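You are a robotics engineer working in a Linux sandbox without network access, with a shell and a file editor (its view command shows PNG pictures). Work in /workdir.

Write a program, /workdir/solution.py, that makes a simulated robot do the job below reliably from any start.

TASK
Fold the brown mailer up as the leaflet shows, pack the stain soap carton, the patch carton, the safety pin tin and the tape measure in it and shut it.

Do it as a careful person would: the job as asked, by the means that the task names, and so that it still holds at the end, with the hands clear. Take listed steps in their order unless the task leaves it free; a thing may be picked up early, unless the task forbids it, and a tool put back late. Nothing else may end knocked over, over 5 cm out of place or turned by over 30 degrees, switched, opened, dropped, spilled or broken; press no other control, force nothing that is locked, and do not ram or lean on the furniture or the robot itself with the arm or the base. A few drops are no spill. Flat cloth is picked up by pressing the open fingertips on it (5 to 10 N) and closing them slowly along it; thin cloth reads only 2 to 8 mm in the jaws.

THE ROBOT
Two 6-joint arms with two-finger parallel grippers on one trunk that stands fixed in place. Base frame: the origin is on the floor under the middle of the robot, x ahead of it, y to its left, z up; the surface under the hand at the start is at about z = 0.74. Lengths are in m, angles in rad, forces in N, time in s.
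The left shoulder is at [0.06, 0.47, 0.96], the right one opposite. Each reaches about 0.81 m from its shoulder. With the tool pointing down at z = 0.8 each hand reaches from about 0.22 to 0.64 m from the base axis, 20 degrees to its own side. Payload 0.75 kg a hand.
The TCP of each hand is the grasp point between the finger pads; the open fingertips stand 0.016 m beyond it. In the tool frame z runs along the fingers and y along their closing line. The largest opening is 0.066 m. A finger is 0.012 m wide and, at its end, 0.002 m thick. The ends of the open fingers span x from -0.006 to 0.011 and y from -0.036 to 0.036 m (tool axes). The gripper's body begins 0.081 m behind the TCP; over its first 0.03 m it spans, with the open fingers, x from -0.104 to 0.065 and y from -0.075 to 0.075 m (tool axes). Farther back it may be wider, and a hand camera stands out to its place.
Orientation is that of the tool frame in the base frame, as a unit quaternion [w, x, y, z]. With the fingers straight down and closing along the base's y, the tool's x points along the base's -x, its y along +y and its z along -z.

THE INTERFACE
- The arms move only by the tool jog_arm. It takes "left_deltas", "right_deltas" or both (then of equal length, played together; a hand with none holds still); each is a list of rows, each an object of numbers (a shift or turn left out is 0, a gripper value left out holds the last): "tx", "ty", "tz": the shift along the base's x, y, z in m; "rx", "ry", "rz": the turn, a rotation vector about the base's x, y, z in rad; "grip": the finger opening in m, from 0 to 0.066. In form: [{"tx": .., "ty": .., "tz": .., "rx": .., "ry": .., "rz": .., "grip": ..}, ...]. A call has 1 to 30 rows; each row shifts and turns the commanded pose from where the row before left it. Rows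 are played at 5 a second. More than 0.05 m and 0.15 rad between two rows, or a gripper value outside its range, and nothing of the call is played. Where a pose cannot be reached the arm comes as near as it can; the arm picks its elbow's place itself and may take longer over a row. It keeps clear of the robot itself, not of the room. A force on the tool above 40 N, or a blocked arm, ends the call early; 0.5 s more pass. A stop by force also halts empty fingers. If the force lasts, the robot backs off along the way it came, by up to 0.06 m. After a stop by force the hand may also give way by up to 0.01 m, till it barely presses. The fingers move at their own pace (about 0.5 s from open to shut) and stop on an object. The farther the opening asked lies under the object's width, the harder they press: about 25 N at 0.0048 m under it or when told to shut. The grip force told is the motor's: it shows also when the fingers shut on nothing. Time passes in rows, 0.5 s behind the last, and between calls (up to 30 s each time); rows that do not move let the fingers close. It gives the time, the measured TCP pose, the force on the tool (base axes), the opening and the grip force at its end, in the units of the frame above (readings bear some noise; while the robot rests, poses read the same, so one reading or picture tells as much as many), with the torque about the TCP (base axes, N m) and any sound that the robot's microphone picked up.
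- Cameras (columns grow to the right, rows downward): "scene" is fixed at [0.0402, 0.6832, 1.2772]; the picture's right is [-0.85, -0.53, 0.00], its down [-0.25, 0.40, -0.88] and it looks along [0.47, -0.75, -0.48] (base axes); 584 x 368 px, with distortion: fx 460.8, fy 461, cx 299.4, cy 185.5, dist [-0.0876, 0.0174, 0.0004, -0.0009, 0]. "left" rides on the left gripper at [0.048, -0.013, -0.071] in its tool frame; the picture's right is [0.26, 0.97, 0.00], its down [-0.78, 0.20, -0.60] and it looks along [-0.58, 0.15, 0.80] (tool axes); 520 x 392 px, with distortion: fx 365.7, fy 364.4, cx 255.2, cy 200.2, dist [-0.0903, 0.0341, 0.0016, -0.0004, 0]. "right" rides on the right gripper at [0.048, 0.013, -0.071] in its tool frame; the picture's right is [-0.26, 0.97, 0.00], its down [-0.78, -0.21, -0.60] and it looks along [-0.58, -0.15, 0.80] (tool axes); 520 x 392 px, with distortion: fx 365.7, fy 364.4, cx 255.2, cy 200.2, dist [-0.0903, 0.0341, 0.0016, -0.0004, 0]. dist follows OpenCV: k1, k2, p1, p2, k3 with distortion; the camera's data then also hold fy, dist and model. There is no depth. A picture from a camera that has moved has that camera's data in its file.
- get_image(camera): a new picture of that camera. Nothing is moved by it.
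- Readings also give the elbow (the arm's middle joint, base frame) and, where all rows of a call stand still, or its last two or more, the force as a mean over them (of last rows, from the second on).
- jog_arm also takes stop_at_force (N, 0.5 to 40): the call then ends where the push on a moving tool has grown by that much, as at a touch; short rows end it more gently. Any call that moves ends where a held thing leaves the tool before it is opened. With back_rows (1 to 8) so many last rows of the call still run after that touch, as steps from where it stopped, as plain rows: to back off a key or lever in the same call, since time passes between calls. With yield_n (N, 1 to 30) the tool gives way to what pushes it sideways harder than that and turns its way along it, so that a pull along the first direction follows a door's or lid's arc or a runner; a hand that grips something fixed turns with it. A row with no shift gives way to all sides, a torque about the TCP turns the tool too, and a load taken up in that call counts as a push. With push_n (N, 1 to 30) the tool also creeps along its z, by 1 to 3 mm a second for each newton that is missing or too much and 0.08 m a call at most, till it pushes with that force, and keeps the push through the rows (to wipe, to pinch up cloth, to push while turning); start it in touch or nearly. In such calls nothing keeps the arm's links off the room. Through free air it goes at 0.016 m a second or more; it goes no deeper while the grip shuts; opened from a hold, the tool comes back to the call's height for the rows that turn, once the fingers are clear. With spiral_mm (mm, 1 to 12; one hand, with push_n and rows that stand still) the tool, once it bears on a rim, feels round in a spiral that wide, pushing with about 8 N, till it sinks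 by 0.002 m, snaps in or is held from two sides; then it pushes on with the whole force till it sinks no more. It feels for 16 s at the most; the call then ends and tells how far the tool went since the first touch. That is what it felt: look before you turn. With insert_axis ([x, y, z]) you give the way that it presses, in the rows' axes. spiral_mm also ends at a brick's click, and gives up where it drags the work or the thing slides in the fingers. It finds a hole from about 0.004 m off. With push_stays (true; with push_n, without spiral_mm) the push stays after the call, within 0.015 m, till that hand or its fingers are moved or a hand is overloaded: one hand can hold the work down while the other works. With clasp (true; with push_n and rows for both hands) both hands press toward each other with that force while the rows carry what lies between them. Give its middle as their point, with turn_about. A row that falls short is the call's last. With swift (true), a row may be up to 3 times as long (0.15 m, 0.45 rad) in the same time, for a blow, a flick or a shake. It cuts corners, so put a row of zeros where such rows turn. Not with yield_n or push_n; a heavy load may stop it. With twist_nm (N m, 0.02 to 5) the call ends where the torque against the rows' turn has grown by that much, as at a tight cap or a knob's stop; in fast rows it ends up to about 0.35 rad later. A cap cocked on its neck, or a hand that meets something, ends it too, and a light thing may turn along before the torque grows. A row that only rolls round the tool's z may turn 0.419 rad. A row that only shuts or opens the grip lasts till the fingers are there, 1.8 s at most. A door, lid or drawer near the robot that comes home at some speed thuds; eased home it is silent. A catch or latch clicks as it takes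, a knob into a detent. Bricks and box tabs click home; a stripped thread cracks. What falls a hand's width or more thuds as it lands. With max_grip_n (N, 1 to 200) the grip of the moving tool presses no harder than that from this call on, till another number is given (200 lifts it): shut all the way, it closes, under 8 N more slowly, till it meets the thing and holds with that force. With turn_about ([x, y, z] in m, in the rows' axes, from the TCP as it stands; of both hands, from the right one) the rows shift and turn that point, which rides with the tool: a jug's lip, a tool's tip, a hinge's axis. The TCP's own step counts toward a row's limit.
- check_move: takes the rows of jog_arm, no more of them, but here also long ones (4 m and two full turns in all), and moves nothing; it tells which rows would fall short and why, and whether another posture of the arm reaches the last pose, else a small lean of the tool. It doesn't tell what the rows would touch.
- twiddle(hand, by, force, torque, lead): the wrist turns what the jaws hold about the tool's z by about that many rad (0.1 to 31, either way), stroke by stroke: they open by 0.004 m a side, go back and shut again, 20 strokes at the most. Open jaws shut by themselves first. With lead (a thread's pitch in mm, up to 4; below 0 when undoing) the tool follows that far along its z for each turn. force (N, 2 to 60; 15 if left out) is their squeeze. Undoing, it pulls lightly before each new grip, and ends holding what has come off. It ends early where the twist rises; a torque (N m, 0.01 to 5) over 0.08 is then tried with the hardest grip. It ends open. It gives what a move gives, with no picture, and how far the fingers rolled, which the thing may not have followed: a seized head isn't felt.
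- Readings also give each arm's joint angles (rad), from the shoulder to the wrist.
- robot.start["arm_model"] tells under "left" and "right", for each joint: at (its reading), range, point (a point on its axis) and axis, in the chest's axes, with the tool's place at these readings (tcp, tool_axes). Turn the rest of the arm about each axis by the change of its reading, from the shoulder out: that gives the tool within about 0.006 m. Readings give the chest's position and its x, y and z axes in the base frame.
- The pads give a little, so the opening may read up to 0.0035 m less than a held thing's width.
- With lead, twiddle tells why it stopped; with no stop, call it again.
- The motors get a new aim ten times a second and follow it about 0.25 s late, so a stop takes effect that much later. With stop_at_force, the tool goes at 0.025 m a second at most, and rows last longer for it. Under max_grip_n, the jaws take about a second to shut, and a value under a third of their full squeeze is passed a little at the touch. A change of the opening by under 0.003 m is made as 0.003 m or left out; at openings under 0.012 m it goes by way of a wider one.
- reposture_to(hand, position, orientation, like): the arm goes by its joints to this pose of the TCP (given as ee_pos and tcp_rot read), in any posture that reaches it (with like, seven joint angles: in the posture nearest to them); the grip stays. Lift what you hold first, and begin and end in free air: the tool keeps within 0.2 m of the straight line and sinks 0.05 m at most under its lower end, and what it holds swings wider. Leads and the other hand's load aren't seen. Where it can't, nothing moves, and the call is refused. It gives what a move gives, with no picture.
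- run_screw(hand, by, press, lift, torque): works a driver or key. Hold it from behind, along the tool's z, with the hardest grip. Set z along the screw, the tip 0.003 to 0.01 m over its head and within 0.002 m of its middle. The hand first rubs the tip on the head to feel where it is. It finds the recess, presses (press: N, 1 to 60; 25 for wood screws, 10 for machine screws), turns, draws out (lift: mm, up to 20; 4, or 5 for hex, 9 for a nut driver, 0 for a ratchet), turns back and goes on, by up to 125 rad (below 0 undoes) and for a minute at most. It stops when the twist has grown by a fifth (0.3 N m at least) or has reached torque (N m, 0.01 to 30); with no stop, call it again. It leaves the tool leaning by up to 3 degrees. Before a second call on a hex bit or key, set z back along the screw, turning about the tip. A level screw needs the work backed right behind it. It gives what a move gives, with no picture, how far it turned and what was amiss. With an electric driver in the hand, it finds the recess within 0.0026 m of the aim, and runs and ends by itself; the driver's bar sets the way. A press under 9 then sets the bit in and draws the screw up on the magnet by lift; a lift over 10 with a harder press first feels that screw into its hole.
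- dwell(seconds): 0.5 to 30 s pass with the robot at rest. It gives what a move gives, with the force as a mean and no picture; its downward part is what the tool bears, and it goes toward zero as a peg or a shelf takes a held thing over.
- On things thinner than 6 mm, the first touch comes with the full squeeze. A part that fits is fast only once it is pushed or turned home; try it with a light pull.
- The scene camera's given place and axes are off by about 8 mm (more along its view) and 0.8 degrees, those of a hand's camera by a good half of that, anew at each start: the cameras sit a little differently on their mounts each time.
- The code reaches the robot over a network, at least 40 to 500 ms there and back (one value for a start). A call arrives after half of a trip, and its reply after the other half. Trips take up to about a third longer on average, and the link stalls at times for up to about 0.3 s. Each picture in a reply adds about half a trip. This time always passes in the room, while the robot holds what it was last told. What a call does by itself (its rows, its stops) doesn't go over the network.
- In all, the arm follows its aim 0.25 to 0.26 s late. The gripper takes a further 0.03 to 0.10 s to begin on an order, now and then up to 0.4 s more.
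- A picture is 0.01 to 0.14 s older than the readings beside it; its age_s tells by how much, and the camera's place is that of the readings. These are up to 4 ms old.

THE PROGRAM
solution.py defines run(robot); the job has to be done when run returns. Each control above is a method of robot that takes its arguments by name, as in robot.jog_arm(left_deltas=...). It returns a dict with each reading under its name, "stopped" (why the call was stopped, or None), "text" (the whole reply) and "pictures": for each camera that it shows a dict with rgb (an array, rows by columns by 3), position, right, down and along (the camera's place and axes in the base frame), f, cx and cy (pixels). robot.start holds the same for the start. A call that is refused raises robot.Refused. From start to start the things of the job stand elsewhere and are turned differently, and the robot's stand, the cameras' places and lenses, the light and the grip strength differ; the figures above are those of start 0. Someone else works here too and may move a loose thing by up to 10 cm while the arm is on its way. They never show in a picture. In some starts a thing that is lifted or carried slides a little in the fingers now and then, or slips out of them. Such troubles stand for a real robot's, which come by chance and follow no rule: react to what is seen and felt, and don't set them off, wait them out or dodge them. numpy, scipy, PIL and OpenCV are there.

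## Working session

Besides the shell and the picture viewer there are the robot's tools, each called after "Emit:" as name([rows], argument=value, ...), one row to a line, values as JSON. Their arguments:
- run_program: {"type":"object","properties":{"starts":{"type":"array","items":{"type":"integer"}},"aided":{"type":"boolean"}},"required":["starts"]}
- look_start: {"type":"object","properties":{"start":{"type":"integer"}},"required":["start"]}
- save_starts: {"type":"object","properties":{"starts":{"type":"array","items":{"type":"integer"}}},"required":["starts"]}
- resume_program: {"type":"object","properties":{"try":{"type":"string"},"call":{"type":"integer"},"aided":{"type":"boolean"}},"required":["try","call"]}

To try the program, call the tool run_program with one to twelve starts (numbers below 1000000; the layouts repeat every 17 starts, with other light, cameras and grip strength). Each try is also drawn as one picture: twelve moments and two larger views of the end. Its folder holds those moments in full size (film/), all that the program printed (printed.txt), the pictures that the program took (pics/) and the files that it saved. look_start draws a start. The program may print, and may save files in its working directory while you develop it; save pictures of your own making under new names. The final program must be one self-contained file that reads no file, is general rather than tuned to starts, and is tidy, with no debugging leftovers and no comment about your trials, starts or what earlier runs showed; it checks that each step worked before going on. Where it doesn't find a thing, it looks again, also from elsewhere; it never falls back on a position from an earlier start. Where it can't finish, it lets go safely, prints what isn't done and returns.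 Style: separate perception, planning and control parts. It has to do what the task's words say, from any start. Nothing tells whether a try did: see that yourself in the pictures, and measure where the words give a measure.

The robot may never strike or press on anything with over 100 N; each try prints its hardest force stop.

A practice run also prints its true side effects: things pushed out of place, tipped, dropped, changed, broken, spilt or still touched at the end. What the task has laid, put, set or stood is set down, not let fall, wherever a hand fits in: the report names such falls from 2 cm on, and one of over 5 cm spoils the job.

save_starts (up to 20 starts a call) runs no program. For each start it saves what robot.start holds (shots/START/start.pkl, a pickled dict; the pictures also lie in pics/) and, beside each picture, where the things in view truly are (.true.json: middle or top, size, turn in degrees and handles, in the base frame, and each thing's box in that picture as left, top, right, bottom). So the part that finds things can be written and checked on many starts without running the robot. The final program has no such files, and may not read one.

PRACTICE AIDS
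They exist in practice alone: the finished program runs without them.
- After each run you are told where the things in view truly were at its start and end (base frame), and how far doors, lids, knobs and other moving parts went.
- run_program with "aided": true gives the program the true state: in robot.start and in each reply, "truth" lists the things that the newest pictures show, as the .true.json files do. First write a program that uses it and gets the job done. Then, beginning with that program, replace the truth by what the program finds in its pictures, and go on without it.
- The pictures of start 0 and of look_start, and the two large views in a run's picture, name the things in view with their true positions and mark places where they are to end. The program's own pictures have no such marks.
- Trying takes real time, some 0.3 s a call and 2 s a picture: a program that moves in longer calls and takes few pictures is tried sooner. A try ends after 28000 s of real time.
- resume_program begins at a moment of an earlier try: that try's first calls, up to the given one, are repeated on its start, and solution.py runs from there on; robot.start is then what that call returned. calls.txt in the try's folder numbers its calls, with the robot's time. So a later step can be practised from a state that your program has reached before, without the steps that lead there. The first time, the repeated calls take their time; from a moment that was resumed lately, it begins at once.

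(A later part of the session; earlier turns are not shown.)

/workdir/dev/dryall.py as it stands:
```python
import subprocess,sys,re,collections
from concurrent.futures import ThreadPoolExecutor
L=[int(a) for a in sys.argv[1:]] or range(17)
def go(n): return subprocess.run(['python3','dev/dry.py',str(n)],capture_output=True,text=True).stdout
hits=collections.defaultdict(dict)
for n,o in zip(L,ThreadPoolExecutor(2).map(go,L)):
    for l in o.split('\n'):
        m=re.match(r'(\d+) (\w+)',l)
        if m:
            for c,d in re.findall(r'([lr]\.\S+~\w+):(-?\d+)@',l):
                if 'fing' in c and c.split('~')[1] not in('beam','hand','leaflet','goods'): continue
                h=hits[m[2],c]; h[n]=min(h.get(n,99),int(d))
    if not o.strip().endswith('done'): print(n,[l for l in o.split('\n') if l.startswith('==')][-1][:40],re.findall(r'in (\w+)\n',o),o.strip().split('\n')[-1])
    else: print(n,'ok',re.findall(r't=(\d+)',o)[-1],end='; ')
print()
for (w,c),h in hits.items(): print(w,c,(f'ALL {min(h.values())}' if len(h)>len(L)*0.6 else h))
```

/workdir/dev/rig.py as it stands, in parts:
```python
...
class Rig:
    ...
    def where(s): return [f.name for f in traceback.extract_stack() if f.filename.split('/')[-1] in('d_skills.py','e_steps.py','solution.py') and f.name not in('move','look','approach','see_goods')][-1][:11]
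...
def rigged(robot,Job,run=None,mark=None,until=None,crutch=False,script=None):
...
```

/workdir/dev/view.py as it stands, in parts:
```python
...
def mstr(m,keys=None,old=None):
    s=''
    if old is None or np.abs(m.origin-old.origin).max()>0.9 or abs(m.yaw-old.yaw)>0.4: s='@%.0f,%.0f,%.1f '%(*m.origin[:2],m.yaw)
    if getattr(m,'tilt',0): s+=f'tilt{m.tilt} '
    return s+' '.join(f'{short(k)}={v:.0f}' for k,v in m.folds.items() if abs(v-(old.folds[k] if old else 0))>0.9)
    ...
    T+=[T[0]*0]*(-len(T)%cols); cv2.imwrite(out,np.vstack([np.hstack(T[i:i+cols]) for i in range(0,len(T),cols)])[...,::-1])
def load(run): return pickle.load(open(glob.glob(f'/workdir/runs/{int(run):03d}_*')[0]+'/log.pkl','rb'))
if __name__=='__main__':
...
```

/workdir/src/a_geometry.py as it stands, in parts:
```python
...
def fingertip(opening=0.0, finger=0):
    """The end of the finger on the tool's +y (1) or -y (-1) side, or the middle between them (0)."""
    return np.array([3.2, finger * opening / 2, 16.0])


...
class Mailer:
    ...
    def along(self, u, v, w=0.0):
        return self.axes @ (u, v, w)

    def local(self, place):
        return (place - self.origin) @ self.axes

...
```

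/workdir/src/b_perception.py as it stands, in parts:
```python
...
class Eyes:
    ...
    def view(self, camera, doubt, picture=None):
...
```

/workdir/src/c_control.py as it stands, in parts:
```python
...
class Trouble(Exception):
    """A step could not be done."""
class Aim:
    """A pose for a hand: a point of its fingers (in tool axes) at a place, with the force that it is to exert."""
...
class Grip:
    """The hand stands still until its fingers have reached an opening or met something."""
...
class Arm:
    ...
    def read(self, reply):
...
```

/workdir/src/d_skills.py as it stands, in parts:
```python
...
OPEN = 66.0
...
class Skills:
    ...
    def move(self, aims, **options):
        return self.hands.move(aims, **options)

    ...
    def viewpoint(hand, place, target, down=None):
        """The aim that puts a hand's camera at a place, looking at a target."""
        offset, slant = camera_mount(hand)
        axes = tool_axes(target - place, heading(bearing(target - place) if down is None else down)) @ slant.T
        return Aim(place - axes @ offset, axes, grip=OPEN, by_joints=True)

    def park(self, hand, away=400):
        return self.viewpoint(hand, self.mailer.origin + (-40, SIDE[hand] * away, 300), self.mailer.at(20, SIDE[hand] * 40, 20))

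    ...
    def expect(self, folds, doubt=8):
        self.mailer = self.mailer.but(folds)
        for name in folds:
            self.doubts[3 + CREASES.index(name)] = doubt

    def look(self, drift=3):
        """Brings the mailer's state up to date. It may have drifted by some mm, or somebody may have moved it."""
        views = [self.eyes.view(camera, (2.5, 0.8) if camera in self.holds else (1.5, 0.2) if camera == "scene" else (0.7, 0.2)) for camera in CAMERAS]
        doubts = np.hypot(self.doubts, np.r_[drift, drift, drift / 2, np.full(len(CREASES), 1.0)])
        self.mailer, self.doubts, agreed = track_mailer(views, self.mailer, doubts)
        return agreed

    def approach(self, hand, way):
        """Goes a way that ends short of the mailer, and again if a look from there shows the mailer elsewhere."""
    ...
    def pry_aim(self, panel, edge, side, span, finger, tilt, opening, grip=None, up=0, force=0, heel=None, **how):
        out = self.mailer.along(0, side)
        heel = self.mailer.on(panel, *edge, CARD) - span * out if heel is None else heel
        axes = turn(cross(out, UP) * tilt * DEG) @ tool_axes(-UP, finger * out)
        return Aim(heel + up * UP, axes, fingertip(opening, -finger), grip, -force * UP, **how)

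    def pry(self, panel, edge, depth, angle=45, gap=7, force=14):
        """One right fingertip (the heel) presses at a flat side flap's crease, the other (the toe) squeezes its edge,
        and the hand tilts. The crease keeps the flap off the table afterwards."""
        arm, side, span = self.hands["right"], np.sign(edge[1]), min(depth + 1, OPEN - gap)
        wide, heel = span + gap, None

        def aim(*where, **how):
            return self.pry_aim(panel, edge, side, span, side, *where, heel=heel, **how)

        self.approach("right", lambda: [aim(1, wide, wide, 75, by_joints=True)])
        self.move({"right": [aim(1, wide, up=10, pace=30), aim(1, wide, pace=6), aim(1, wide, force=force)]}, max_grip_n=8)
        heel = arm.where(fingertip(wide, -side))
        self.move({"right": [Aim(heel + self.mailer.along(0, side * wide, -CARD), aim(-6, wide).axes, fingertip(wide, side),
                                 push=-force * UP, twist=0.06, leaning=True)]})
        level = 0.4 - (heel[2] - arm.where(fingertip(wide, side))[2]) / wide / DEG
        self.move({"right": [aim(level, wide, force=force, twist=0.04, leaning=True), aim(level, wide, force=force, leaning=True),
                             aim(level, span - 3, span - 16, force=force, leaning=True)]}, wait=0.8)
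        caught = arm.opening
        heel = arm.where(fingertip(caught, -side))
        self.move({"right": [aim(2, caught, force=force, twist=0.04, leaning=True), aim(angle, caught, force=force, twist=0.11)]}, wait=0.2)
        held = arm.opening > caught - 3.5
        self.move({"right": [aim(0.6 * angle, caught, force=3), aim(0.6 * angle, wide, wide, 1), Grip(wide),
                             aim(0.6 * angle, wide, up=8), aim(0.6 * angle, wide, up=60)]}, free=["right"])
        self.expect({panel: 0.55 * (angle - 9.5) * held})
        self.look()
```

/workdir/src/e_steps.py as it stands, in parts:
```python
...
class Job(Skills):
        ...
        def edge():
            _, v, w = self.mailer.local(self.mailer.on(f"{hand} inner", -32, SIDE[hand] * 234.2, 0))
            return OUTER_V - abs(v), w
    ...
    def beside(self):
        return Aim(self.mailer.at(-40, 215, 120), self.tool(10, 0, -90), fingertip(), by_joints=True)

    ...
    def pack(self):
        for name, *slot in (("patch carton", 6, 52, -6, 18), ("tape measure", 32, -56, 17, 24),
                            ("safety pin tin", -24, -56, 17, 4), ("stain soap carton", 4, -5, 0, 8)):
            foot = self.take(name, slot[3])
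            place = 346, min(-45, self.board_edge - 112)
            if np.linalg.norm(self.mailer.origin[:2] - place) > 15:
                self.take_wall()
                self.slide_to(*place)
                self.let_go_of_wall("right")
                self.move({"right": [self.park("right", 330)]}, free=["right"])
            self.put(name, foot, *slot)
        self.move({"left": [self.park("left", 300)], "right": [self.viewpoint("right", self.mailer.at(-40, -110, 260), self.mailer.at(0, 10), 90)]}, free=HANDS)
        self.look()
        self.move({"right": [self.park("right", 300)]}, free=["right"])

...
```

Emit:
run_program(starts=[1,10,4], aided=true)

```text
start 1: the program ran to its end; ended at 110 s after 64 calls; force stops 0; side effects: none; picture: runs/061_start1/film.png
truly, at the start (base frame, m): brown mailer middle [0.269, -0.055, 0.741], turned -84.0 degrees; stain soap carton middle [0.253, 0.332, 0.757], turned 0.0 degrees; brown mailer inside top [0.273, -0.055, 0.743], turned -84.0 degrees; patch carton middle [0.375, 0.248, 0.756], turned 0.0 degrees; safety pin tin middle [0.253, 0.248, 0.757], turned -90.0 degrees; tape measure middle [0.377, 0.332, 0.756], turned 0.0 degrees; goods board middle [0.315, 0.29, 0.744], turned -90.0 degrees; brown mailer right inner wall middle [0.292, -0.258, 0.741], turned to 0.0 degrees (shut 90.0, open 0.0); brown mailer right wall top middle [0.288, -0.224, 0.741], turned to 0.0 degrees (shut 90.0, open 0.0); brown mailer right back ear middle [0.38, -0.173, 0.741], turned to 0.0 degrees (shut 90.0, open 0.0); brown mailer right outer wall middle [0.284, -0.189, 0.741], turned to 0.0 degrees (shut 90.0, open 0.0); brown mailer left inner wall middle [0.246, 0.148, 0.741], turned to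 0.0 degrees (shut 90.0, open 0.0); brown mailer right lid wing middle [0.477, -0.148, 0.741], turned to 0.0 degrees (shut 90.0, open 0.0); brown mailer left lid wing middle [0.451, 0.081, 0.741], turned to 0.0 degrees (shut 90.0, open 0.0); brown mailer left back ear middle [0.351, 0.085, 0.741], turned to 0.0 degrees (shut 90.0, open 0.0)
truly, at the end (base frame, m): brown mailer middle [0.269, -0.123, 0.742], turned -85.0 degrees; stain soap carton middle [0.253, 0.332, 0.757], turned 0.0 degrees; brown mailer inside top [0.273, -0.122, 0.743], turned -85.0 degrees; patch carton middle [0.375, 0.248, 0.756], turned 0.0 degrees; safety pin tin middle [0.253, 0.248, 0.757], turned -90.0 degrees; tape measure middle [0.377, 0.332, 0.756], turned 0.0 degrees; brown mailer right lid wing middle [0.474, -0.221, 0.742], turned to 1.0 degrees (shut 90.0, open 0.0); brown mailer right back ear middle [0.376, -0.244, 0.742], turned to 0.1 degrees (shut 90.0, open 0.0); brown mailer lid middle [0.463, -0.106, 0.741], turned to 0.0 degrees (shut 90.0, open 0.0); brown mailer tuck flap middle [0.555, -0.099, 0.742], turned to 0.1 degrees (shut 90.0, open 0.0); brown mailer back wall middle [0.367, -0.114, 0.742], turned to -0.0 degrees (shut 90.0, open 0.0); brown mailer right outer wall middle [0.28, -0.257, 0.742], turned to 0.0 degrees (shut 90.0, open 0.0); brown mailer right wall top middle [0.283, -0.292, 0.742], turned to 0.0 degrees (shut 90.0, open 0.0); brown mailer right inner wall middle [0.286, -0.326, 0.742], turned to 0.0 degrees (shut 90.0, open 0.0); brown mailer left lid wing middle [0.455, 0.009, 0.742], turned to 0.0 degrees (shut 90.0, open 0.0); goods board middle [0.315, 0.29, 0.744], turned -90.0 degrees
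truly, parts that move: brown mailer right inner wall turns from 90 (shut) to 0 (open) degrees: 0 at the start, 0 to 0 on the way, 0 at the end; brown mailer right wall top turns from 90 (shut) to 0 (open) degrees: 0 at the start, 0 to 0 on the way, 0 at the end; brown mailer right back ear turns from 90 (shut) to 0 (open) degrees: 0 at the start, 0 to 0.1 on the way, 0.1 at the end; brown mailer right outer wall turns from 90 (shut) to 0 (open) degrees: 0 at the start, 0 to 0 on the way, 0 at the end; brown mailer left inner wall turns from 90 (shut) to 0 (open) degrees: 0 at the start, 0 to 0 on the way, 0 at the end; brown mailer right lid wing turns from 90 (shut) to 0 (open) degrees: 0 at the start, 0 to 1 on the way, 1 at the end; brown mailer left lid wing turns from 90 (shut) to 0 (open) degrees: 0 at the start, 0 to 0 on the way, 0 at the end; brown mailer left back ear turns from 90 (shut) to 0 (open) degrees: 0 at the start, 0 to 0 on the way, 0 at the end
done

start 10: the program ran to its end; ended at 104 s after 58 calls; force stops 0; side effects: kit mailer right dust is still touched; picture: runs/061_start10/film.png
truly, at the start (base frame, m): brown mailer middle [0.287, -0.244, 0.741], turned -102.0 degrees; stain soap carton middle [0.303, 0.132, 0.757], turned 0.0 degrees; brown mailer inside top [0.291, -0.245, 0.743], turned -102.0 degrees; patch carton middle [0.425, 0.048, 0.756], turned 0.0 degrees; safety pin tin middle [0.303, 0.048, 0.757], turned -90.0 degrees; tape measure middle [0.427, 0.132, 0.756], turned 0.0 degrees; goods board middle [0.365, 0.09, 0.744], turned -90.0 degrees; brown mailer left inner wall middle [0.33, -0.044, 0.741], turned to 0.0 degrees (shut 90.0, open 0.0); brown mailer left wall top middle [0.323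, -0.078, 0.741], turned to 0.0 degrees (shut 90.0, open 0.0); brown mailer left outer wall middle [0.316, -0.112, 0.741], turned to 0.0 degrees (shut 90.0, open 0.0); brown mailer left front ear middle [0.22, -0.096, 0.741], turned to -0.0 degrees (shut 90.0, open 0.0); brown mailer left back ear middle [0.409, -0.137, 0.741], turned to 0.0 degrees (shut 90.0, open 0.0); brown mailer front wall middle [0.192, -0.223, 0.741], turned to 0.0 degrees (shut 90.0, open 0.0); brown mailer back wall middle [0.383, -0.264, 0.741], turned to -0.0 degrees (shut 90.0, open 0.0); brown mailer left lid wing middle [0.503, -0.172, 0.741], turned to 0.0 degrees (shut 90.0, open 0.0); brown mailer right outer wall middle [0.259, -0.376, 0.741], turned to 0.0 degrees (shut 90.0, open 0.0)
truly, at the end (base frame, m): brown mailer middle [0.289, -0.239, 0.742], turned -101.0 degrees; stain soap carton middle [0.303, 0.132, 0.757], turned 0.0 degrees; brown mailer inside top [0.293, -0.24, 0.743], turned -101.0 degrees; patch carton middle [0.425, 0.048, 0.756], turned 0.0 degrees; safety pin tin middle [0.303, 0.048, 0.757], turned -90.0 degrees; tape measure middle [0.427, 0.132, 0.756], turned 0.0 degrees; brown mailer right lid wing middle [0.46, -0.385, 0.757], turned to 39.7 degrees (shut 90.0, open 0.0); brown mailer right back ear middle [0.359, -0.385, 0.742], turned to 0.3 degrees (shut 90.0, open 0.0); brown mailer lid middle [0.48, -0.277, 0.741], turned to -0.0 degrees (shut 90.0, open 0.0); brown mailer tuck flap middle [0.571, -0.294, 0.742], turned to 1.4 degrees (shut 90.0, open 0.0); brown mailer back wall middle [0.385, -0.258, 0.742], turned to -0.0 degrees (shut 90.0, open 0.0); brown mailer right outer wall middle [0.263, -0.372, 0.742], turned to 0.2 degrees (shut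 90.0, open 0.0); brown mailer right wall top middle [0.257, -0.406, 0.742], turned to 0.2 degrees (shut 90.0, open 0.0); brown mailer right inner wall middle [0.25, -0.44, 0.742], turned to 0.2 degrees (shut 90.0, open 0.0); brown mailer left lid wing middle [0.504, -0.163, 0.742], turned to 1.1 degrees (shut 90.0, open 0.0); goods board middle [0.365, 0.09, 0.744], turned -90.0 degrees
truly, parts that move: brown mailer left inner wall turns from 90 (shut) to 0 (open) degrees: 0 at the start, 0 to 0 on the way, 0 at the end; brown mailer left wall top turns from 90 (shut) to 0 (open) degrees: 0 at the start, 0 to 0 on the way, 0 at the end; brown mailer left outer wall turns from 90 (shut) to 0 (open) degrees: 0 at the start, 0 to 0 on the way, 0 at the end; brown mailer left front ear turns from 90 (shut) to 0 (open) degrees: -0 at the start, -0 to -0 on the way, -0 at the end; brown mailer left back ear turns from 90 (shut) to 0 (open) degrees: 0 at the start, 0 to 0 on the way, 0 at the end; brown mailer front wall turns from 90 (shut) to 0 (open) degrees: 0 at the start, 0 to 0 on the way, 0 at the end; brown mailer back wall turns from 90 (shut) to 0 (open) degrees: -0 at the start, -0 to -0 on the way, -0 at the end; brown mailer left lid wing turns from 90 (shut) to 0 (open) degrees: 0 at the start, 0 to 1.1 on the way, 1.1 at the end
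done

start 4: the program ran to its end; ended at 93 s after 58 calls; force stops 0; side effects: none; picture: runs/061_start4/film.png
truly, at the start (base frame, m): brown mailer middle [0.307, -0.238, 0.741], turned -92.0 degrees; stain soap carton middle [0.303, 0.182, 0.757], turned 0.0 degrees; brown mailer inside top [0.311, -0.238, 0.743], turned -92.0 degrees; patch carton middle [0.425, 0.098, 0.756], turned 0.0 degrees; safety pin tin middle [0.303, 0.098, 0.757], turned -90.0 degrees; tape measure middle [0.427, 0.182, 0.756], turned 0.0 degrees; goods board middle [0.365, 0.14, 0.744], turned -90.0 degrees; brown mailer back wall middle [0.405, -0.241, 0.741], turned to -0.0 degrees (shut 90.0, open 0.0); brown mailer left back ear middle [0.408, -0.112, 0.741], turned to 0.0 degrees (shut 90.0, open 0.0); brown mailer left outer wall middle [0.312, -0.103, 0.741], turned to 0.0 degrees (shut 90.0, open 0.0); brown mailer left inner wall middle [0.315, -0.033, 0.741], turned to 0.0 degrees (shut 90.0, open 0.0); brown mailer lid middle [0.501, -0.245, 0.741], turned to 0.0 degrees (shut 90.0, open 0.0); brown mailer front wall middle [0.209, -0.234, 0.741], turned to 0.0 degrees (shut 90.0, open 0.0); brown mailer left wall top middle [0.313, -0.068, 0.741], turned to 0.0 degrees (shut 90.0, open 0.0); brown mailer right back ear middle [0.398, -0.371, 0.741], turned to 0.0 degrees (shut 90.0, open 0.0); brown mailer right outer wall middle [0.301, -0.372, 0.741], turned to 0.0 degrees (shut 90.0, open 0.0)
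truly, at the end (base frame, m): brown mailer middle [0.308, -0.237, 0.742], turned -92.0 degrees; stain soap carton middle [0.303, 0.182, 0.757], turned 0.0 degrees; brown mailer inside top [0.312, -0.237, 0.743], turned -92.0 degrees; patch carton middle [0.425, 0.098, 0.756], turned 0.0 degrees; safety pin tin middle [0.303, 0.098, 0.757], turned -90.0 degrees; tape measure middle [0.427, 0.182, 0.756], turned 0.0 degrees; brown mailer right lid wing middle [0.5, -0.36, 0.742], turned to 2.0 degrees (shut 90.0, open 0.0); brown mailer right back ear middle [0.4, -0.37, 0.742], turned to 0.0 degrees (shut 90.0, open 0.0); brown mailer lid middle [0.502, -0.244, 0.741], turned to 0.0 degrees (shut 90.0, open 0.0); brown mailer tuck flap middle [0.595, -0.248, 0.742], turned to 0.1 degrees (shut 90.0, open 0.0); brown mailer back wall middle [0.406, -0.241, 0.742], turned to -0.0 degrees (shut 90.0, open 0.0); brown mailer right outer wall middle [0.303, -0.372, 0.742], turned to 0.0 degrees (shut 90.0, open 0.0); brown mailer right wall top middle [0.302, -0.407, 0.742], turned to -0.0 degrees (shut 90.0, open 0.0); brown mailer right inner wall middle [0.3, -0.441, 0.742], turned to -0.0 degrees (shut 90.0, open 0.0); brown mailer left lid wing middle [0.508, -0.129, 0.742], turned to 0.0 degrees (shut 90.0, open 0.0); goods board middle [0.365, 0.14, 0.744], turned -90.0 degrees
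truly, parts that move: brown mailer back wall turns from 90 (shut) to 0 (open) degrees: -0 at the start, -0 to -0 on the way, -0 at the end; brown mailer left back ear turns from 90 (shut) to 0 (open) degrees: 0 at the start, 0 to 0 on the way, 0 at the end; brown mailer left outer wall turns from 90 (shut) to 0 (open) degrees: 0 at the start, 0 to 0 on the way, 0 at the end; brown mailer left inner wall turns from 90 (shut) to 0 (open) degrees: 0 at the start, 0 to 0 on the way, 0 at the end; brown mailer lid turns from 90 (shut) to 0 (open) degrees: 0 at the start, 0 to 0 on the way, 0 at the end; brown mailer front wall turns from 90 (shut) to 0 (open) degrees: 0 at the start, 0 to 0 on the way, 0 at the end; brown mailer left wall top turns from 90 (shut) to 0 (open) degrees: 0 at the start, 0 to 0 on the way, 0 at the end; brown mailer right back ear turns from 90 (shut) to 0 (open) degrees: 0 at the start, 0 to 0 on the way, 0 at the end
done
```

```bash
cd /workdir; ls -d runs/06*; for d in runs/06[1-9]*; do echo $d; tail -n +12 $d/trace.txt | cut -c1-200; done
```

```text
runs/060_start0
runs/061_start1
runs/061_start10
runs/061_start4
runs/061_start1
37 calibrate L 2,334,229 F2,-2,1 o66 | R -54,-310,248 F-2,-1,-2 o66  
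38 calibrate L 2,335,228 e2,1,-1 F1,-2,-0 o66 | R -56,-328,230 e-0,1,0 F-4,-0,-2 o66  
gauge [ 6.1 -4.7 -0.4] cost 51
== calibrate: call 39 t=60 @275,-60,6.0 
40 survey L 40,349,242 e0,0,-0 F-3,2,-1 o66  
== survey: call 41 t=72 @275,-60,6.0 
42 drag R 69,-8,4 e-1,2,1 F2,2,9 o66  
43 drag R 69,-7,3 e-1,3,-0 F2,4,5 o66  
44 drag R 70,-12,102 e2,-1,-1 F-0,-1,-1 o66  
47   look @275,-126,3.8 T=1 rw=-1 [274 0.99] d1,2,-0.3 
48 pry R 211,-128,77 e1,-5,1 F-5,-2,-0 o63  
51   look  [258 0.97] d-1,2,-0.2 
52 pry R 212,-124,3 e2,-2,2 F-1,-1,17 o63  
53 pry R 211,-124,2 e-0,1,-0 F2,0,16 o63  
54 pry R 211,-120,2 e-1,-0,0 F-2,-0,17 o52 g4  
55 pry R 209,-108,18 e-1,3,-3 F-2,-4,12 o40  
56 pry R 210,-119,76 e-1,2,-1 F-1,-0,-3 o63  
59   look rw=-1 [195 0.89] d-0,2,-0.1 
60 take_wing R 210,-151,57 F4,1,-2 o57  
63   look F=-5 B=0 L=-1 rw=2 [396 0.95] d-1,2,0.0 
64 take_wing R 210,-117,26 e0,2,0 F-2,-1,2 o0  
== take_wing: call 64 t=110 @274,-125,4.3 F=-5 T=2 lbe=1 rw=2
runs/061_start10
37 calibrate L -66,284,203 F4,-3,0 o66 | R 34,-214,249 F-3,1,-1 o66  
38 calibrate L -61,329,229 e1,1,-1 F2,-3,-1 o66 | R 5,-333,228 e-1,1,-1 F-2,3,-2 o66  
gauge [8.1 2.  0.1] cost 72
== calibrate: call 39 t=64 @295,-242,-12.1 
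40 survey L -71,344,243 e-1,0,0 F-5,4,-2 o66  
== survey: call 41 t=76 @295,-242,-12.1 
42 pry R 208,-122,79 e-2,1,0 F-4,-2,0 o63  
45   look @295,-240,-12.4 T=1 rbe=-1 [266 0.94] d-1,2,-0.3 
46 pry R 211,-122,3 e1,0,1 F1,-1,17 o63  
47 pry R 211,-122,3 e-0,0,-0 F0,-2,18 o63  
48 pry R 211,-120,1 e-1,-2,-0 F-1,-2,15 o56 g9  
49 pry R 211,-113,22 e0,-2,-0 F-0,-4,15 o51 g9  
50 pry R 212,-121,74 e1,-1,-2 F-1,-0,-3 o63  
53   look rw=20 [252 0.96] d-1,2,-0.1 
54 take_wing R 212,-153,57 e2,0,0 F1,-1,3 o57  
57   look B=1 L=-2 [370 0.96] 
58 take_wing R 212,-118,28 e2,1,2 F-2,1,4 o2  
== take_wing: call 58 t=104 @295,-240,-12.0 L=-2 T=1 rw=21
runs/061_start4
37 calibrate L -34,286,202 F3,-3,-2 o66 | R 13,-226,250 F-2,3,-2 o66  
38 calibrate L -32,331,230 e1,-0,0 F2,-3,0 o66 | R -22,-333,230 e0,-0,1 F-2,3,-2 o66  
gauge [ 6.3  0.3 -0.1] cost 57
== calibrate: call 39 t=56 @313,-237,-2.3 
40 survey L -9,351,242 e1,0,-0 F-5,3,-2 o66  
== survey: call 41 t=68 @313,-237,-2.3 
42 pry R 206,-122,79 e-4,1,1 F-4,-1,1 o63  
45   look @312,-235,-2.6 rbe=-1 [399 0.98] d-1,2,-0.2 
46 pry R 210,-123,3 e-0,-1,0 F-3,-0,16 o63  
47 pry R 209,-122,2 e-0,1,-0 F1,-1,17 o63  
48 pry R 209,-119,1 e-1,-1,0 F-1,-0,15 o54 g8  
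49 pry R 208,-107,18 e-0,3,-3 F0,-1,11 o42  
50 pry R 209,-121,74 e-0,-1,-2 F-1,-0,-2 o63  
53   look @314,-234,-2.5 rw=3 [380 1.00] d-1,2,-0.2 
54 take_wing R 211,-153,56 e1,0,-0 F1,-0,1 o55  
57   look  [429 0.96] d-1,3,-0.2 
58 take_wing R 211,-119,25 e1,0,-1 F2,-1,1 o0  
== take_wing: call 58 t=93 @314,-234,-2.5 T=2 rw=3
```

```bash
cd /workdir && python3 - <<'E'
p='dev/view.py'; s=open(p).read()
s=s.replace("""def load(run): return pickle.load(open(glob.glob(f'/workdir/runs/{int(run):03d}_*')[0]+'/log.pkl','rb'))""",
"""def folder(run):
    r,*st=str(run).split('.'); return glob.glob(f'/workdir/runs/{int(r):03d}_'+(f'start{st[0]}' if st else '*'))[0]
def load(run): return pickle.load(open(folder(run)+'/log.pkl','rb'))""")
open(p,'w').write(s)
E
cat > dev/tipz.py <<'E'
import sys; sys.path[:0]=['/workdir/src','/workdir/dev']
from rig import *
import re
for a in sys.argv[1:]:
    run,c,h=a.split(':'); L=load(run); c0,c1=map(int,c.split('-')); h={'r':'right','l':'left'}[h]; print(run)
    for i in range(c0,c1+1):
        e=L[i]
        if 'text' not in e: continue
        m=e['mailer']; p,R,o=e['poses'][h]; t=e['text']
        print(i,'t%.1f'%e['time'],*[m.local(p+R@fingertip(o,f)) for f in(-1,1)],'o%.1f'%o,re.findall(h+r'_(?:grasp_force|moment): ?(.*)',t),mstr(m,old=L[i-1]['mailer']))
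E
python3 dev/tipz.py 61.1:48-56:r 61.4:42-50:r 61.10:42-50:r; python3 -c "
import sys; sys.path[:0]=['src','dev']
from rig import *
print(load('61.4')[48]['text'])"
```

```text
61.1
48 t84.9 [ 211.3 -158.1   77.7] [211.7 -95.1  76.4] o63.1 ['[0.04, 0.01, -0.03]', '0.1'] 
52 t88.6 [ 210.6 -154.5    3.5] [211.  -91.4   2.2] o63.1 ['[0.59, 0.04, -0.03]', '0.0'] 
53 t90.0 [ 210.3 -154.1   -0.5] [210.7 -91.3   5.2] o63.1 ['[-0.65, 0.05, -0.03]', '0.0'] 
54 t92.5 [ 210.1 -143.9    1. ] [210.1 -91.5   2.4] o52.4 ['[0.42, 0.24, 0.01]', '4.4'] 
55 t95.9 [ 210.1 -119.5   31.7] [210.  -90.8   3.9] o39.9 ['[0.09, -0.08, -0.08]', '0.1'] @274,-128,3.7 rw=1
56 t98.2 [ 208.3 -147.4   90. ] [208.7 -91.6  61.4] o62.7 ['[-0.01, -0.08, -0.01]', '0.1'] @275,-127,4.3 
61.4
42 t72.7 [ 205.7 -153.2   79.6] [205.4 -90.4  78.5] o62.9 ['[0.01, 0.03, 0.03]', '0.1'] 
46 t75.5 [ 207.9 -153.4    3.8] [208.2 -90.5   2.3] o62.9 ['[0.53, -0.03, -0.05]', '0.0'] 
47 t76.9 [ 207.7 -152.5   -0.6] [208.  -89.8   5.2] o62.9 ['[-0.62, 0.19, -0.07]', '0.1'] 
48 t79.2 [ 207.1 -144.7    0.7] [207.2 -90.7   2.3] o54.0 ['[0.39, 0.0, -0.05]', '8.1'] 
49 t81.8 [ 207.3 -120.5   32.2] [207.9 -90.3   3.3] o41.8 ['[0.17, -0.11, 0.0]', '0.1'] rw=2
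50 t84.0 [ 205.4 -149.    88.7] [205.5 -92.6  59.8] o63.4 ['[0.0, -0.11, 0.02]', '0.0'] @315,-237,-2.3 
61.10
42 t80.7 [ 208.2 -153.4   79.5] [207.6 -90.5  78.3] o62.9 ['[-0.02, 0.1, -0.03]', '0.0'] 
46 t84.5 [ 209.5 -153.     3.8] [210.  -90.1   2.6] o62.9 ['[0.59, -0.23, -0.1]', '0.1'] 
47 t85.9 [ 209.4 -152.8   -0.5] [209.9 -89.9   5.9] o63.2 ['[-0.58, 0.22, -0.06]', '0.3'] 
48 t88.3 [ 209.2 -146.     0.2] [209.2 -90.2   2.4] o55.8 ['[0.46, -0.14, -0.06]', '9.1'] 
49 t91.1 [ 209.1 -130.3   39.2] [210.2 -93.8   4. ] o50.7 ['[0.32, 0.05, 0.13]', '9.3'] rw=46
50 t93.5 [ 208.6 -149.4   88.7] [209.1 -93.6  60.3] o62.6 ['[-0.01, -0.07, -0.03]', '0.0'] @297,-241,-11.9 rw=20
time: 79.2
left_ee_pos: [0.322, 0.1177, 1.0053]
left_tcp_rot: [-0.207, 0.112, 0.971, -0.041]
left_wrist_force: [-1.1, 1.0, -0.1]
left_mean force: [-2.01, 2.06, -0.46]
left_moment: [0.07, -0.02, -0.03]
left_opening: 0.066
left_grasp_force: 0.1
left_joint angles: [0.789, 0.466, 0.0, 1.15, 0.328, 1.798, 0.59]
left_elbow: [0.1931, 0.337, 1.201]
right_ee_pos: [0.5143, -0.3665, 0.7585]
right_tcp_rot: [-0.01, 0.025, 0.999, 0.022]
right_wrist_force: [-1.8, 0.0, 15.4]
right_mean force: [-1.28, -0.37, 15.39]
right_moment: [0.39, 0.0, -0.05]
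right_opening: 0.054
right_grasp_force: 8.1
right_joint angles: [0.202, 0.698, 0.0, 1.574, 0.063, 0.881, 0.213]
right_elbow: [0.2941, -0.422, 1.151]
right joints allow a turn about the tool's z of: [2.793, -3.142]
chest position: [-0.0003, 0.0002, 0.96]
chest axes: [[1.0, 0.0, 0.0003], [0.0, 1.0, -0.0002], [-0.0003, 0.0002, 1.0]]
```

```bash
cd /workdir && python3 - <<'E'
p='src/d_skills.py'; s=open(p).read()
old=s[s.index('    def pry(self, panel'):]
s=s.replace(old,'''    def pry(self, panel, edge, depth):
        """Gets a flat side flap off the table. Its crease keeps it there afterwards."""
        for dip in (0.3, 0.9, -0.2, 1.4):
            self.pry_once(panel, edge, depth, dip)
            if self.mailer.folds[panel] > 11:
                return
        raise Trouble(f"the {panel} did not come off the table")

    def pry_once(self, panel, edge, depth, dip, angle=45, gap=7, force=14):
        """One right fingertip (the heel) presses at the flap's crease, the other (the toe) feels for the table and
        squeezes the flap's edge, and the hand tilts."""
        arm, side, span = self.hands["right"], np.sign(edge[1]), min(depth + 1, OPEN - gap)
        wide, heel = span + gap, None

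        def aim(*where, **how):
            return self.pry_aim(panel, edge, side, span, side, *where, heel=heel, **how)

        self.expect({panel: 0}, 2)
        self.approach("right", lambda: [aim(1, wide, wide, 75, by_joints=True)])
        self.move({"right": [aim(1, wide, up=10, pace=30), aim(1, wide, pace=6), aim(1, wide, force=force)]}, max_grip_n=8)
        heel = arm.where(fingertip(wide, -side))
        self.move({"right": [Aim(heel + self.mailer.along(0, side * wide, -CARD), aim(-6, wide).axes, fingertip(wide, side),
                                 push=-force * UP, twist=0.06, leaning=True)]})
        level = -dip - (heel[2] - arm.where(fingertip(wide, side))[2]) / span / DEG
        self.move({"right": [aim(level, wide, force=force, twist=0.04, leaning=True), aim(level, wide, force=force, leaning=True),
                             aim(level, span, span - 16, force=force, leaning=True)]}, wait=0.8)
        caught = arm.opening
        heel = arm.where(fingertip(caught, -side))
        self.move({"right": [aim(2, caught, force=force, twist=0.04, leaning=True), aim(angle, caught, force=force, twist=0.11)]}, wait=0.2)
        held = arm.opening > span - 11
        self.move({"right": [aim(0.6 * angle, caught, force=3), aim(0.6 * angle, wide, wide, 1), Grip(wide),
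                             aim(0.6 * angle, wide, up=8), aim(0.6 * angle, wide, up=60)]}, free=["right"])
        self.expect({panel: 0.55 * (angle - 9.5) * held})
        self.look(5)
''')
open(p,'w').write(s)
p='src/e_steps.py'; s=open(p).read()
s=s.replace('''        self.move({"left": [self.park("left", 300)], "right": [self.viewpoint("right", self.mailer.at(-40, -110, 260), self.mailer.at(0, 10), 90)]}, free=HANDS)
''','''        self.move({"left": [self.beside(), self.park("left", 300)]}, free=["left"])
        self.move({"right": [self.viewpoint("right", self.mailer.at(-50, -110, 260), self.mailer.at(0, 10), 70)]}, free=["right"])
''')
open(p,'w').write(s)
E
python3 dev/dryall.py 10 1 | cut -c1-200 | grep -v "roll_side\|tuck_in\|fold_ears\|pry"; cat > solution.py <<'E'
import sys; sys.path[:0]=['/workdir/src','/workdir/dev']
from rig import *
from e_steps import *
def run(robot): rigged(robot,Job,crutch=True,until='close_left_side')
E
```

```text
(no output)
```

Emit:
run_program(starts=[1,10,4,3], aided=true)

```text
start 1: the program ran to its end; ended at 231 s after 141 calls; force stops 0; side effects: none; picture: runs/062_start1/film.png
truly, at the start (base frame, m): brown mailer middle [0.269, -0.055, 0.741], turned -84.0 degrees; stain soap carton middle [0.253, 0.332, 0.757], turned 0.0 degrees; brown mailer inside top [0.273, -0.055, 0.743], turned -84.0 degrees; patch carton middle [0.375, 0.248, 0.756], turned 0.0 degrees; safety pin tin middle [0.253, 0.248, 0.757], turned -90.0 degrees; tape measure middle [0.377, 0.332, 0.756], turned 0.0 degrees; goods board middle [0.315, 0.29, 0.744], turned -90.0 degrees; brown mailer right inner wall middle [0.292, -0.258, 0.741], turned to 0.0 degrees (shut 90.0, open 0.0); brown mailer right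 wall top middle [0.288, -0.224, 0.741], turned to 0.0 degrees (shut 90.0, open 0.0); brown mailer right back ear middle [0.38, -0.173, 0.741], turned to 0.0 degrees (shut 90.0, open 0.0); brown mailer right outer wall middle [0.284, -0.189, 0.741], turned to 0.0 degrees (shut 90.0, open 0.0); brown mailer left inner wall middle [0.246, 0.148, 0.741], turned to 0.0 degrees (shut 90.0, open 0.0); brown mailer right lid wing middle [0.477, -0.148, 0.741], turned to 0.0 degrees (shut 90.0, open 0.0); brown mailer left lid wing middle [0.451, 0.081, 0.741], turned to 0.0 degrees (shut 90.0, open 0.0); brown mailer left back ear middle [0.351, 0.085, 0.741], turned to 0.0 degrees (shut 90.0, open 0.0)
truly, at the end (base frame, m): brown mailer middle [0.378, -0.189, 0.742], turned -90.0 degrees; stain soap carton middle [0.253, 0.332, 0.757], turned 0.0 degrees; brown mailer inside top [0.382, -0.189, 0.743], turned -90.0 degrees; patch carton middle [0.375, 0.248, 0.756], turned 0.0 degrees; safety pin tin middle [0.253, 0.248, 0.757], turned -90.0 degrees; tape measure middle [0.377, 0.332, 0.756], turned 0.0 degrees; brown mailer right inner wall middle [0.378, -0.393, 0.741], turned to 0.1 degrees (shut 90.0, open 0.0); brown mailer right wall top middle [0.378, -0.359, 0.742], turned to -0.1 degrees (shut 90.0, open 0.0); brown mailer right outer wall middle [0.378, -0.324, 0.742], turned to 0.0 degrees (shut 90.0, open 0.0); brown mailer right front ear middle [0.284, -0.319, 0.754], turned to 1.0 degrees (shut 90.0, open 0.0); brown mailer right back ear middle [0.452, -0.319, 0.771], turned to -1.1 degrees (shut 90.0, open 0.0); brown mailer right lid wing middle [0.468, -0.304, 0.869], turned to -2.7 degrees (shut 90.0, open 0.0); brown mailer front wall middle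 [0.283, -0.189, 0.754], turned to 24.2 degrees (shut 90.0, open 0.0); brown mailer back wall middle [0.451, -0.189, 0.772], turned to 77.7 degrees (shut 90.0, open 0.0); brown mailer lid middle [0.467, -0.189, 0.867], turned to 4.3 degrees (shut 90.0, open 0.0); brown mailer left lid wing middle [0.467, -0.073, 0.869], turned to -0.8 degrees (shut 90.0, open 0.0)
truly, parts that move: brown mailer right inner wall turns from 90 (shut) to 0 (open) degrees: 0 at the start, 0 to 0.4 on the way, 0.1 at the end; brown mailer right wall top turns from 90 (shut) to 0 (open) degrees: 0 at the start, -0.4 to 0.2 on the way, -0.1 at the end; brown mailer right back ear turns from 90 (shut) to 0 (open) degrees: 0 at the start, -1.1 to 0.2 on the way, -1.1 at the end; brown mailer right outer wall turns from 90 (shut) to 0 (open) degrees: 0 at the start, 0 to 0.7 on the way, 0 at the end; brown mailer left inner wall turns from 90 (shut) to 0 (open) degrees: 0 at the start, 0 to 0.1 on the way, 0.1 at the end; brown mailer right lid wing turns from 90 (shut) to 0 (open) degrees: 0 at the start, -12.1 to 46.4 on the way, -2.7 at the end; brown mailer left lid wing turns from 90 (shut) to 0 (open) degrees: 0 at the start, -2.7 to 1.3 on the way, -0.8 at the end; brown mailer left back ear turns from 90 (shut) to 0 (open) degrees: 0 at the start, -13 to 0.5 on the way, -1.3 at the end
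call 141  y", line 81, in pry_side_walls
    self.pry("right inner", (-36, -234.2), 61)
    ~~~~~~~~^^^^^^^^^^^^^^^^^^^^^^^^^^^^^^^^^^
  File "/workdir/src/d_skills.py", line 154, in pry
    raise Trouble(f"the {panel} did not come off the table")
c_control.Trouble: the right inner did not come off the table

start 10: the program ran to its end; ended at 226 s after 134 calls; force stops 0; side effects: none; picture: runs/062_start10/film.png
truly, at the start (base frame, m): brown mailer middle [0.287, -0.244, 0.741], turned -102.0 degrees; stain soap carton middle [0.303, 0.132, 0.757], turned 0.0 degrees; brown mailer inside top [0.291, -0.245, 0.743], turned -102.0 degrees; patch carton middle [0.425, 0.048, 0.756], turned 0.0 degrees; safety pin tin middle [0.303, 0.048, 0.757], turned -90.0 degrees; tape measure middle [0.427, 0.132, 0.756], turned 0.0 degrees; goods board middle [0.365, 0.09, 0.744], turned -90.0 degrees; brown mailer left inner wall middle [0.33, -0.044, 0.741], turned to 0.0 degrees (shut 90.0, open 0.0); brown mailer left wall top middle [0.323, -0.078, 0.741], turned to 0.0 degrees (shut 90.0, open 0.0); brown mailer left outer wall middle [0.316, -0.112, 0.741], turned to 0.0 degrees (shut 90.0, open 0.0); brown mailer left front ear middle [0.22, -0.096, 0.741], turned to -0.0 degrees (shut 90.0, open 0.0); brown mailer left back ear middle [0.409, -0.137, 0.741], turned to 0.0 degrees (shut 90.0, open 0.0); brown mailer front wall middle [0.192, -0.223, 0.741], turned to 0.0 degrees (shut 90.0, open 0.0); brown mailer back wall middle [0.383, -0.264, 0.741], turned to -0.0 degrees (shut 90.0, open 0.0); brown mailer left lid wing middle [0.503, -0.172, 0.741], turned to 0.0 degrees (shut 90.0, open 0.0); brown mailer right outer wall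 middle [0.259, -0.376, 0.741], turned to 0.0 degrees (shut 90.0, open 0.0)
truly, at the end (base frame, m): brown mailer middle [0.375, -0.242, 0.742], turned -89.0 degrees; stain soap carton middle [0.303, 0.132, 0.757], turned 0.0 degrees; brown mailer inside top [0.379, -0.242, 0.743], turned -89.0 degrees; patch carton middle [0.425, 0.048, 0.756], turned 0.0 degrees; safety pin tin middle [0.303, 0.048, 0.757], turned -90.0 degrees; tape measure middle [0.427, 0.132, 0.756], turned 0.0 degrees; brown mailer right inner wall middle [0.377, -0.446, 0.742], turned to 0.2 degrees (shut 90.0, open 0.0); brown mailer right wall top middle [0.377, -0.411, 0.742], turned to -0.2 degrees (shut 90.0, open 0.0); brown mailer right outer wall middle [0.376, -0.377, 0.742], turned to 0.0 degrees (shut 90.0, open 0.0); brown mailer right front ear middle [0.282, -0.372, 0.754], turned to 0.6 degrees (shut 90.0, open 0.0); brown mailer right back ear middle [0.449, -0.371, 0.771], turned to -1.0 degrees (shut 90.0, open 0.0); brown mailer right lid wing middle [0.465, -0.356, 0.869], turned to -2.8 degrees (shut 90.0, open 0.0); brown mailer front wall middle [0.28, -0.243, 0.754], turned to 23.6 degrees (shut 90.0, open 0.0); brown mailer back wall middle [0.448, -0.241, 0.773], turned to 78.4 degrees (shut 90.0, open 0.0); goods board middle [0.365, 0.09, 0.744], turned -90.0 degrees; brown mailer lid middle [0.462, -0.241, 0.868], turned to 4.7 degrees (shut 90.0, open 0.0)
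truly, parts that move: brown mailer left inner wall turns from 90 (shut) to 0 (open) degrees: 0 at the start, 0 to 0.1 on the way, 0.1 at the end; brown mailer left wall top turns from 90 (shut) to 0 (open) degrees: 0 at the start, 0 to 0.4 on the way, 0.4 at the end; brown mailer left outer wall turns from 90 (shut) to 0 (open) degrees: 0 at the start, 0 to 0.2 on the way, -0 at the end; brown mailer left front ear turns from 90 (shut) to 0 (open) degrees: -0 at the start, -0 to 0.6 on the way, 0.5 at the end; brown mailer left back ear turns from 90 (shut) to 0 (open) degrees: 0 at the start, -13 to 1.2 on the way, -1.3 at the end; brown mailer front wall turns from 90 (shut) to 0 (open) degrees: 0 at the start, 0 to 50.2 on the way, 23.6 at the end; brown mailer back wall turns from 90 (shut) to 0 (open) degrees: -0 at the start, -0 to 80.3 on the way, 78.4 at the end; brown mailer left lid wing turns from 90 (shut) to 0 (open) degrees: 0 at the start, 0 to 1.1 on the way, 1.1 at the end
call 134  y", line 81, in pry_side_walls
    self.pry("right inner", (-36, -234.2), 61)
    ~~~~~~~~^^^^^^^^^^^^^^^^^^^^^^^^^^^^^^^^^^
  File "/workdir/src/d_skills.py", line 154, in pry
    raise Trouble(f"the {panel} did not come off the table")
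c_control.Trouble: the right inner did not come off the table

start 4: the program ran to its end; ended at 262 s after 172 calls; force stops 0; side effects: kit mailer right side is still touched; picture: runs/062_start4/film.png
truly, at the start (base frame, m): brown mailer middle [0.307, -0.238, 0.741], turned -92.0 degrees; stain soap carton middle [0.303, 0.182, 0.757], turned 0.0 degrees; brown mailer inside top [0.311, -0.238, 0.743], turned -92.0 degrees; patch carton middle [0.425, 0.098, 0.756], turned 0.0 degrees; safety pin tin middle [0.303, 0.098, 0.757], turned -90.0 degrees; tape measure middle [0.427, 0.182, 0.756], turned 0.0 degrees; goods board middle [0.365, 0.14, 0.744], turned -90.0 degrees; brown mailer back wall middle [0.405, -0.241, 0.741], turned to -0.0 degrees (shut 90.0, open 0.0); brown mailer left back ear middle [0.408, -0.112, 0.741], turned to 0.0 degrees (shut 90.0, open 0.0); brown mailer left outer wall middle [0.312, -0.103, 0.741], turned to 0.0 degrees (shut 90.0, open 0.0); brown mailer left inner wall middle [0.315, -0.033, 0.741], turned to 0.0 degrees (shut 90.0, open 0.0); brown mailer lid middle [0.501, -0.245, 0.741], turned to 0.0 degrees (shut 90.0, open 0.0); brown mailer front wall middle [0.209, -0.234, 0.741], turned to 0.0 degrees (shut 90.0, open 0.0); brown mailer left wall top middle [0.313, -0.068, 0.741], turned to 0.0 degrees (shut 90.0, open 0.0); brown mailer right back ear middle [0.398, -0.371, 0.741], turned to 0.0 degrees (shut 90.0, open 0.0); brown mailer right outer wall middle [0.301, -0.372, 0.741], turned to 0.0 degrees (shut 90.0, open 0.0)
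truly, at the end (base frame, m): brown mailer middle [0.411, -0.186, 0.742], turned -75.0 degrees; stain soap carton middle [0.303, 0.182, 0.757], turned 0.0 degrees; brown mailer inside top [0.415, -0.185, 0.743], turned -75.0 degrees; patch carton middle [0.425, 0.098, 0.756], turned 0.0 degrees; safety pin tin middle [0.303, 0.098, 0.757], turned -90.0 degrees; tape measure middle [0.427, 0.182, 0.756], turned 0.0 degrees; brown mailer right wall top middle [0.454, -0.35, 0.741], turned to 0.3 degrees (shut 90.0, open 0.0); brown mailer right outer wall middle [0.445, -0.317, 0.741], turned to -0.0 degrees (shut 90.0, open 0.0); brown mailer right inner wall middle [0.463, -0.382, 0.752], turned to 20.3 degrees (shut 90.0, open 0.0); brown mailer right back ear middle [0.491, -0.278, 0.781], turned to 71.6 degrees (shut 90.0, open 0.0); brown mailer right front ear middle [0.385, -0.3, 0.782], turned to 83.6 degrees (shut 90.0, open 0.0); brown mailer left lid wing middle [0.498, -0.044, 0.859], turned to -13.5 degrees (shut 90.0, open 0.0); brown mailer left inner wall middle [0.359, 0.009, 0.753], turned to 21.8 degrees (shut 90.0, open 0.0); brown mailer left back ear middle [0.435, -0.071, 0.782], turned to 80.8 degrees (shut 90.0, open 0.0); brown mailer left wall top middle [0.367, -0.022, 0.742], turned to -0.3 degrees (shut 90.0, open 0.0); brown mailer left outer wall middle [0.376, -0.056, 0.742], turned to 0.0 degrees (shut 90.0, open 0.0)
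truly, parts that move: brown mailer back wall turns from 90 (shut) to 0 (open) degrees: -0 at the start, -0 to 87.3 on the way, 64.4 at the end; brown mailer left back ear turns from 90 (shut) to 0 (open) degrees: 0 at the start, -13.8 to 147.7 on the way, 80.8 at the end; brown mailer left outer wall turns from 90 (shut) to 0 (open) degrees: 0 at the start, -0.2 to 0.2 on the way, 0 at the end; brown mailer left inner wall turns from 90 (shut) to 0 (open) degrees: 0 at the start, 0 to 50.4 on the way, 21.8 at the end; brown mailer lid turns from 90 (shut) to 0 (open) degrees: 0 at the start, -0.6 to 10.1 on the way, 6.4 at the end; brown mailer front wall turns from 90 (shut) to 0 (open) degrees: 0 at the start, 0 to 136.2 on the way, 61.8 at the end; brown mailer left wall top turns from 90 (shut) to 0 (open) degrees: 0 at the start, -3.4 to 0.7 on the way, -0.3 at the end; brown mailer right back ear turns from 90 (shut) to 0 (open) degrees: 0 at the start, -7.6 to 131.5 on the way, 71.6 at the end
call 172  - self.goal).max() if aim.by_joints else 0
                    ~~~~~~~~~~~~~~~~~^^^^^^^^^^^^^^^^^^^^^
  File "/workdir/src/c_control.py", line 97, in readings_for
    raise Trouble(f"the {self.hand} hand cannot reach {np.round(place)}")
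c_control.Trouble: the left hand cannot reach [244.   4. 823.]

start 3: the program ran to its end; ended at 345 s after 222 calls; force stops 1, the hardest at 46 N; side effects: kit mailer right front ear is still touched; kit mailer left front ear is still touched; kit mailer left dust is still touched; kit mailer left back ear is still touched; kit mailer right inner is still touched; picture: runs/062_start3/film.png
truly, at the start (base frame, m): brown mailer middle [0.238, -0.177, 0.741], turned -94.0 degrees; stain soap carton middle [0.253, 0.232, 0.757], turned 0.0 degrees; brown mailer inside top [0.242, -0.178, 0.743], turned -94.0 degrees; patch carton middle [0.375, 0.148, 0.756], turned 0.0 degrees; safety pin tin middle [0.253, 0.148, 0.757], turned -90.0 degrees; tape measure middle [0.377, 0.232, 0.756], turned 0.0 degrees; brown mailer left outer wall middle [0.247, -0.043, 0.741], turned to 0.0 degrees (shut 90.0, open 0.0); brown mailer left back ear middle [0.343, -0.054, 0.741], turned to 0.0 degrees (shut 90.0, open 0.0); brown mailer left wall top middle [0.249, -0.008, 0.741], turned to 0.0 degrees (shut 90.0, open 0.0); brown mailer back wall middle [0.336, -0.184, 0.741], turned to -0.0 degrees (shut 90.0, open 0.0); brown mailer left inner wall middle [0.251, 0.026, 0.741], turned to 0.0 degrees (shut 90.0, open 0.0); brown mailer left front ear middle [0.15, -0.042, 0.741], turned to -0.0 degrees (shut 90.0, open 0.0); goods board middle [0.315, 0.19, 0.744], turned -90.0 degrees; brown mailer front wall middle [0.14, -0.171, 0.741], turned to 0.0 degrees (shut 90.0, open 0.0); brown mailer left lid wing middle [0.441, -0.075, 0.741], turned to 0.0 degrees (shut 90.0, open 0.0); brown mailer lid middle [0.432, -0.19, 0.741], turned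 to 0.0 degrees (shut 90.0, open 0.0)
truly, at the end (base frame, m): brown mailer middle [0.413, -0.152, 0.741], turned -91.0 degrees; stain soap carton middle [0.253, 0.232, 0.757], turned 0.0 degrees; brown mailer inside top [0.417, -0.152, 0.743], turned -91.0 degrees; patch carton middle [0.375, 0.148, 0.756], turned 0.0 degrees; safety pin tin middle [0.253, 0.148, 0.757], turned -90.0 degrees; tape measure middle [0.377, 0.232, 0.756], turned 0.0 degrees; brown mailer right front ear middle [0.375, -0.251, 0.771], turned to 89.9 degrees (shut 90.0, open 0.0); brown mailer right wall top middle [0.411, -0.254, 0.808], turned to 9.2 degrees (shut 90.0, open 0.0); brown mailer right outer wall middle [0.411, -0.255, 0.773], turned to 90.4 degrees (shut 90.0, open 0.0); brown mailer right inner wall middle [0.41, -0.272, 0.836], turned to -46.5 degrees (shut 90.0, open 0.0); brown mailer left front ear middle [0.374, -0.068, 0.771], turned to 124.7 degrees (shut 90.0, open 0.0); brown mailer left back ear middle [0.453, -0.06, 0.772], turned to 103.2 degrees (shut 90.0, open 0.0); brown mailer right back ear middle [0.448, -0.253, 0.772], turned to 90.0 degrees (shut 90.0, open 0.0); brown mailer front wall middle [0.347, -0.151, 0.773], turned to 91.8 degrees (shut 90.0, open 0.0); brown mailer back wall middle [0.48, -0.154, 0.773], turned to 88.7 degrees (shut 90.0, open 0.0); brown mailer left lid wing middle [0.477, -0.038, 0.871], turned to 9.0 degrees (shut 90.0, open 0.0)
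truly, parts that move: brown mailer left outer wall turns from 90 (shut) to 0 (open) degrees: 0 at the start, 0 to 7.1 on the way, 0.6 at the end; brown mailer left back ear turns from 90 (shut) to 0 (open) degrees: 0 at the start, -17.1 to 151.4 on the way, 103.2 at the end; brown mailer left wall top turns from 90 (shut) to 0 (open) degrees: 0 at the start, -0.4 to 0.8 on the way, -0.4 at the end; brown mailer back wall turns from 90 (shut) to 0 (open) degrees: -0 at the start, -0 to 88.7 on the way, 88.7 at the end; brown mailer left inner wall turns from 90 (shut) to 0 (open) degrees: 0 at the start, 0 to 46.4 on the way, 17.6 at the end; brown mailer left front ear turns from 90 (shut) to 0 (open) degrees: -0 at the start, -4.3 to 155.1 on the way, 124.7 at the end; brown mailer front wall turns from 90 (shut) to 0 (open) degrees: 0 at the start, 0 to 136.8 on the way, 91.8 at the end; brown mailer left lid wing turns from 90 (shut) to 0 (open) degrees: 0 at the start, -5.8 to 9 on the way, 9 at the end
call 222  ~~~~~~~~~~~~^^^^^^^^^^^^^^^^^
  File "/workdir/src/c_control.py", line 197, in move
    raise Trouble(reply["stopped"])
c_control.Trouble: stopped in row 8 (right hand): the force on the tool passed its limit at 46 N (the readings are from after the stop); the commanded pose is now the measured one
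```

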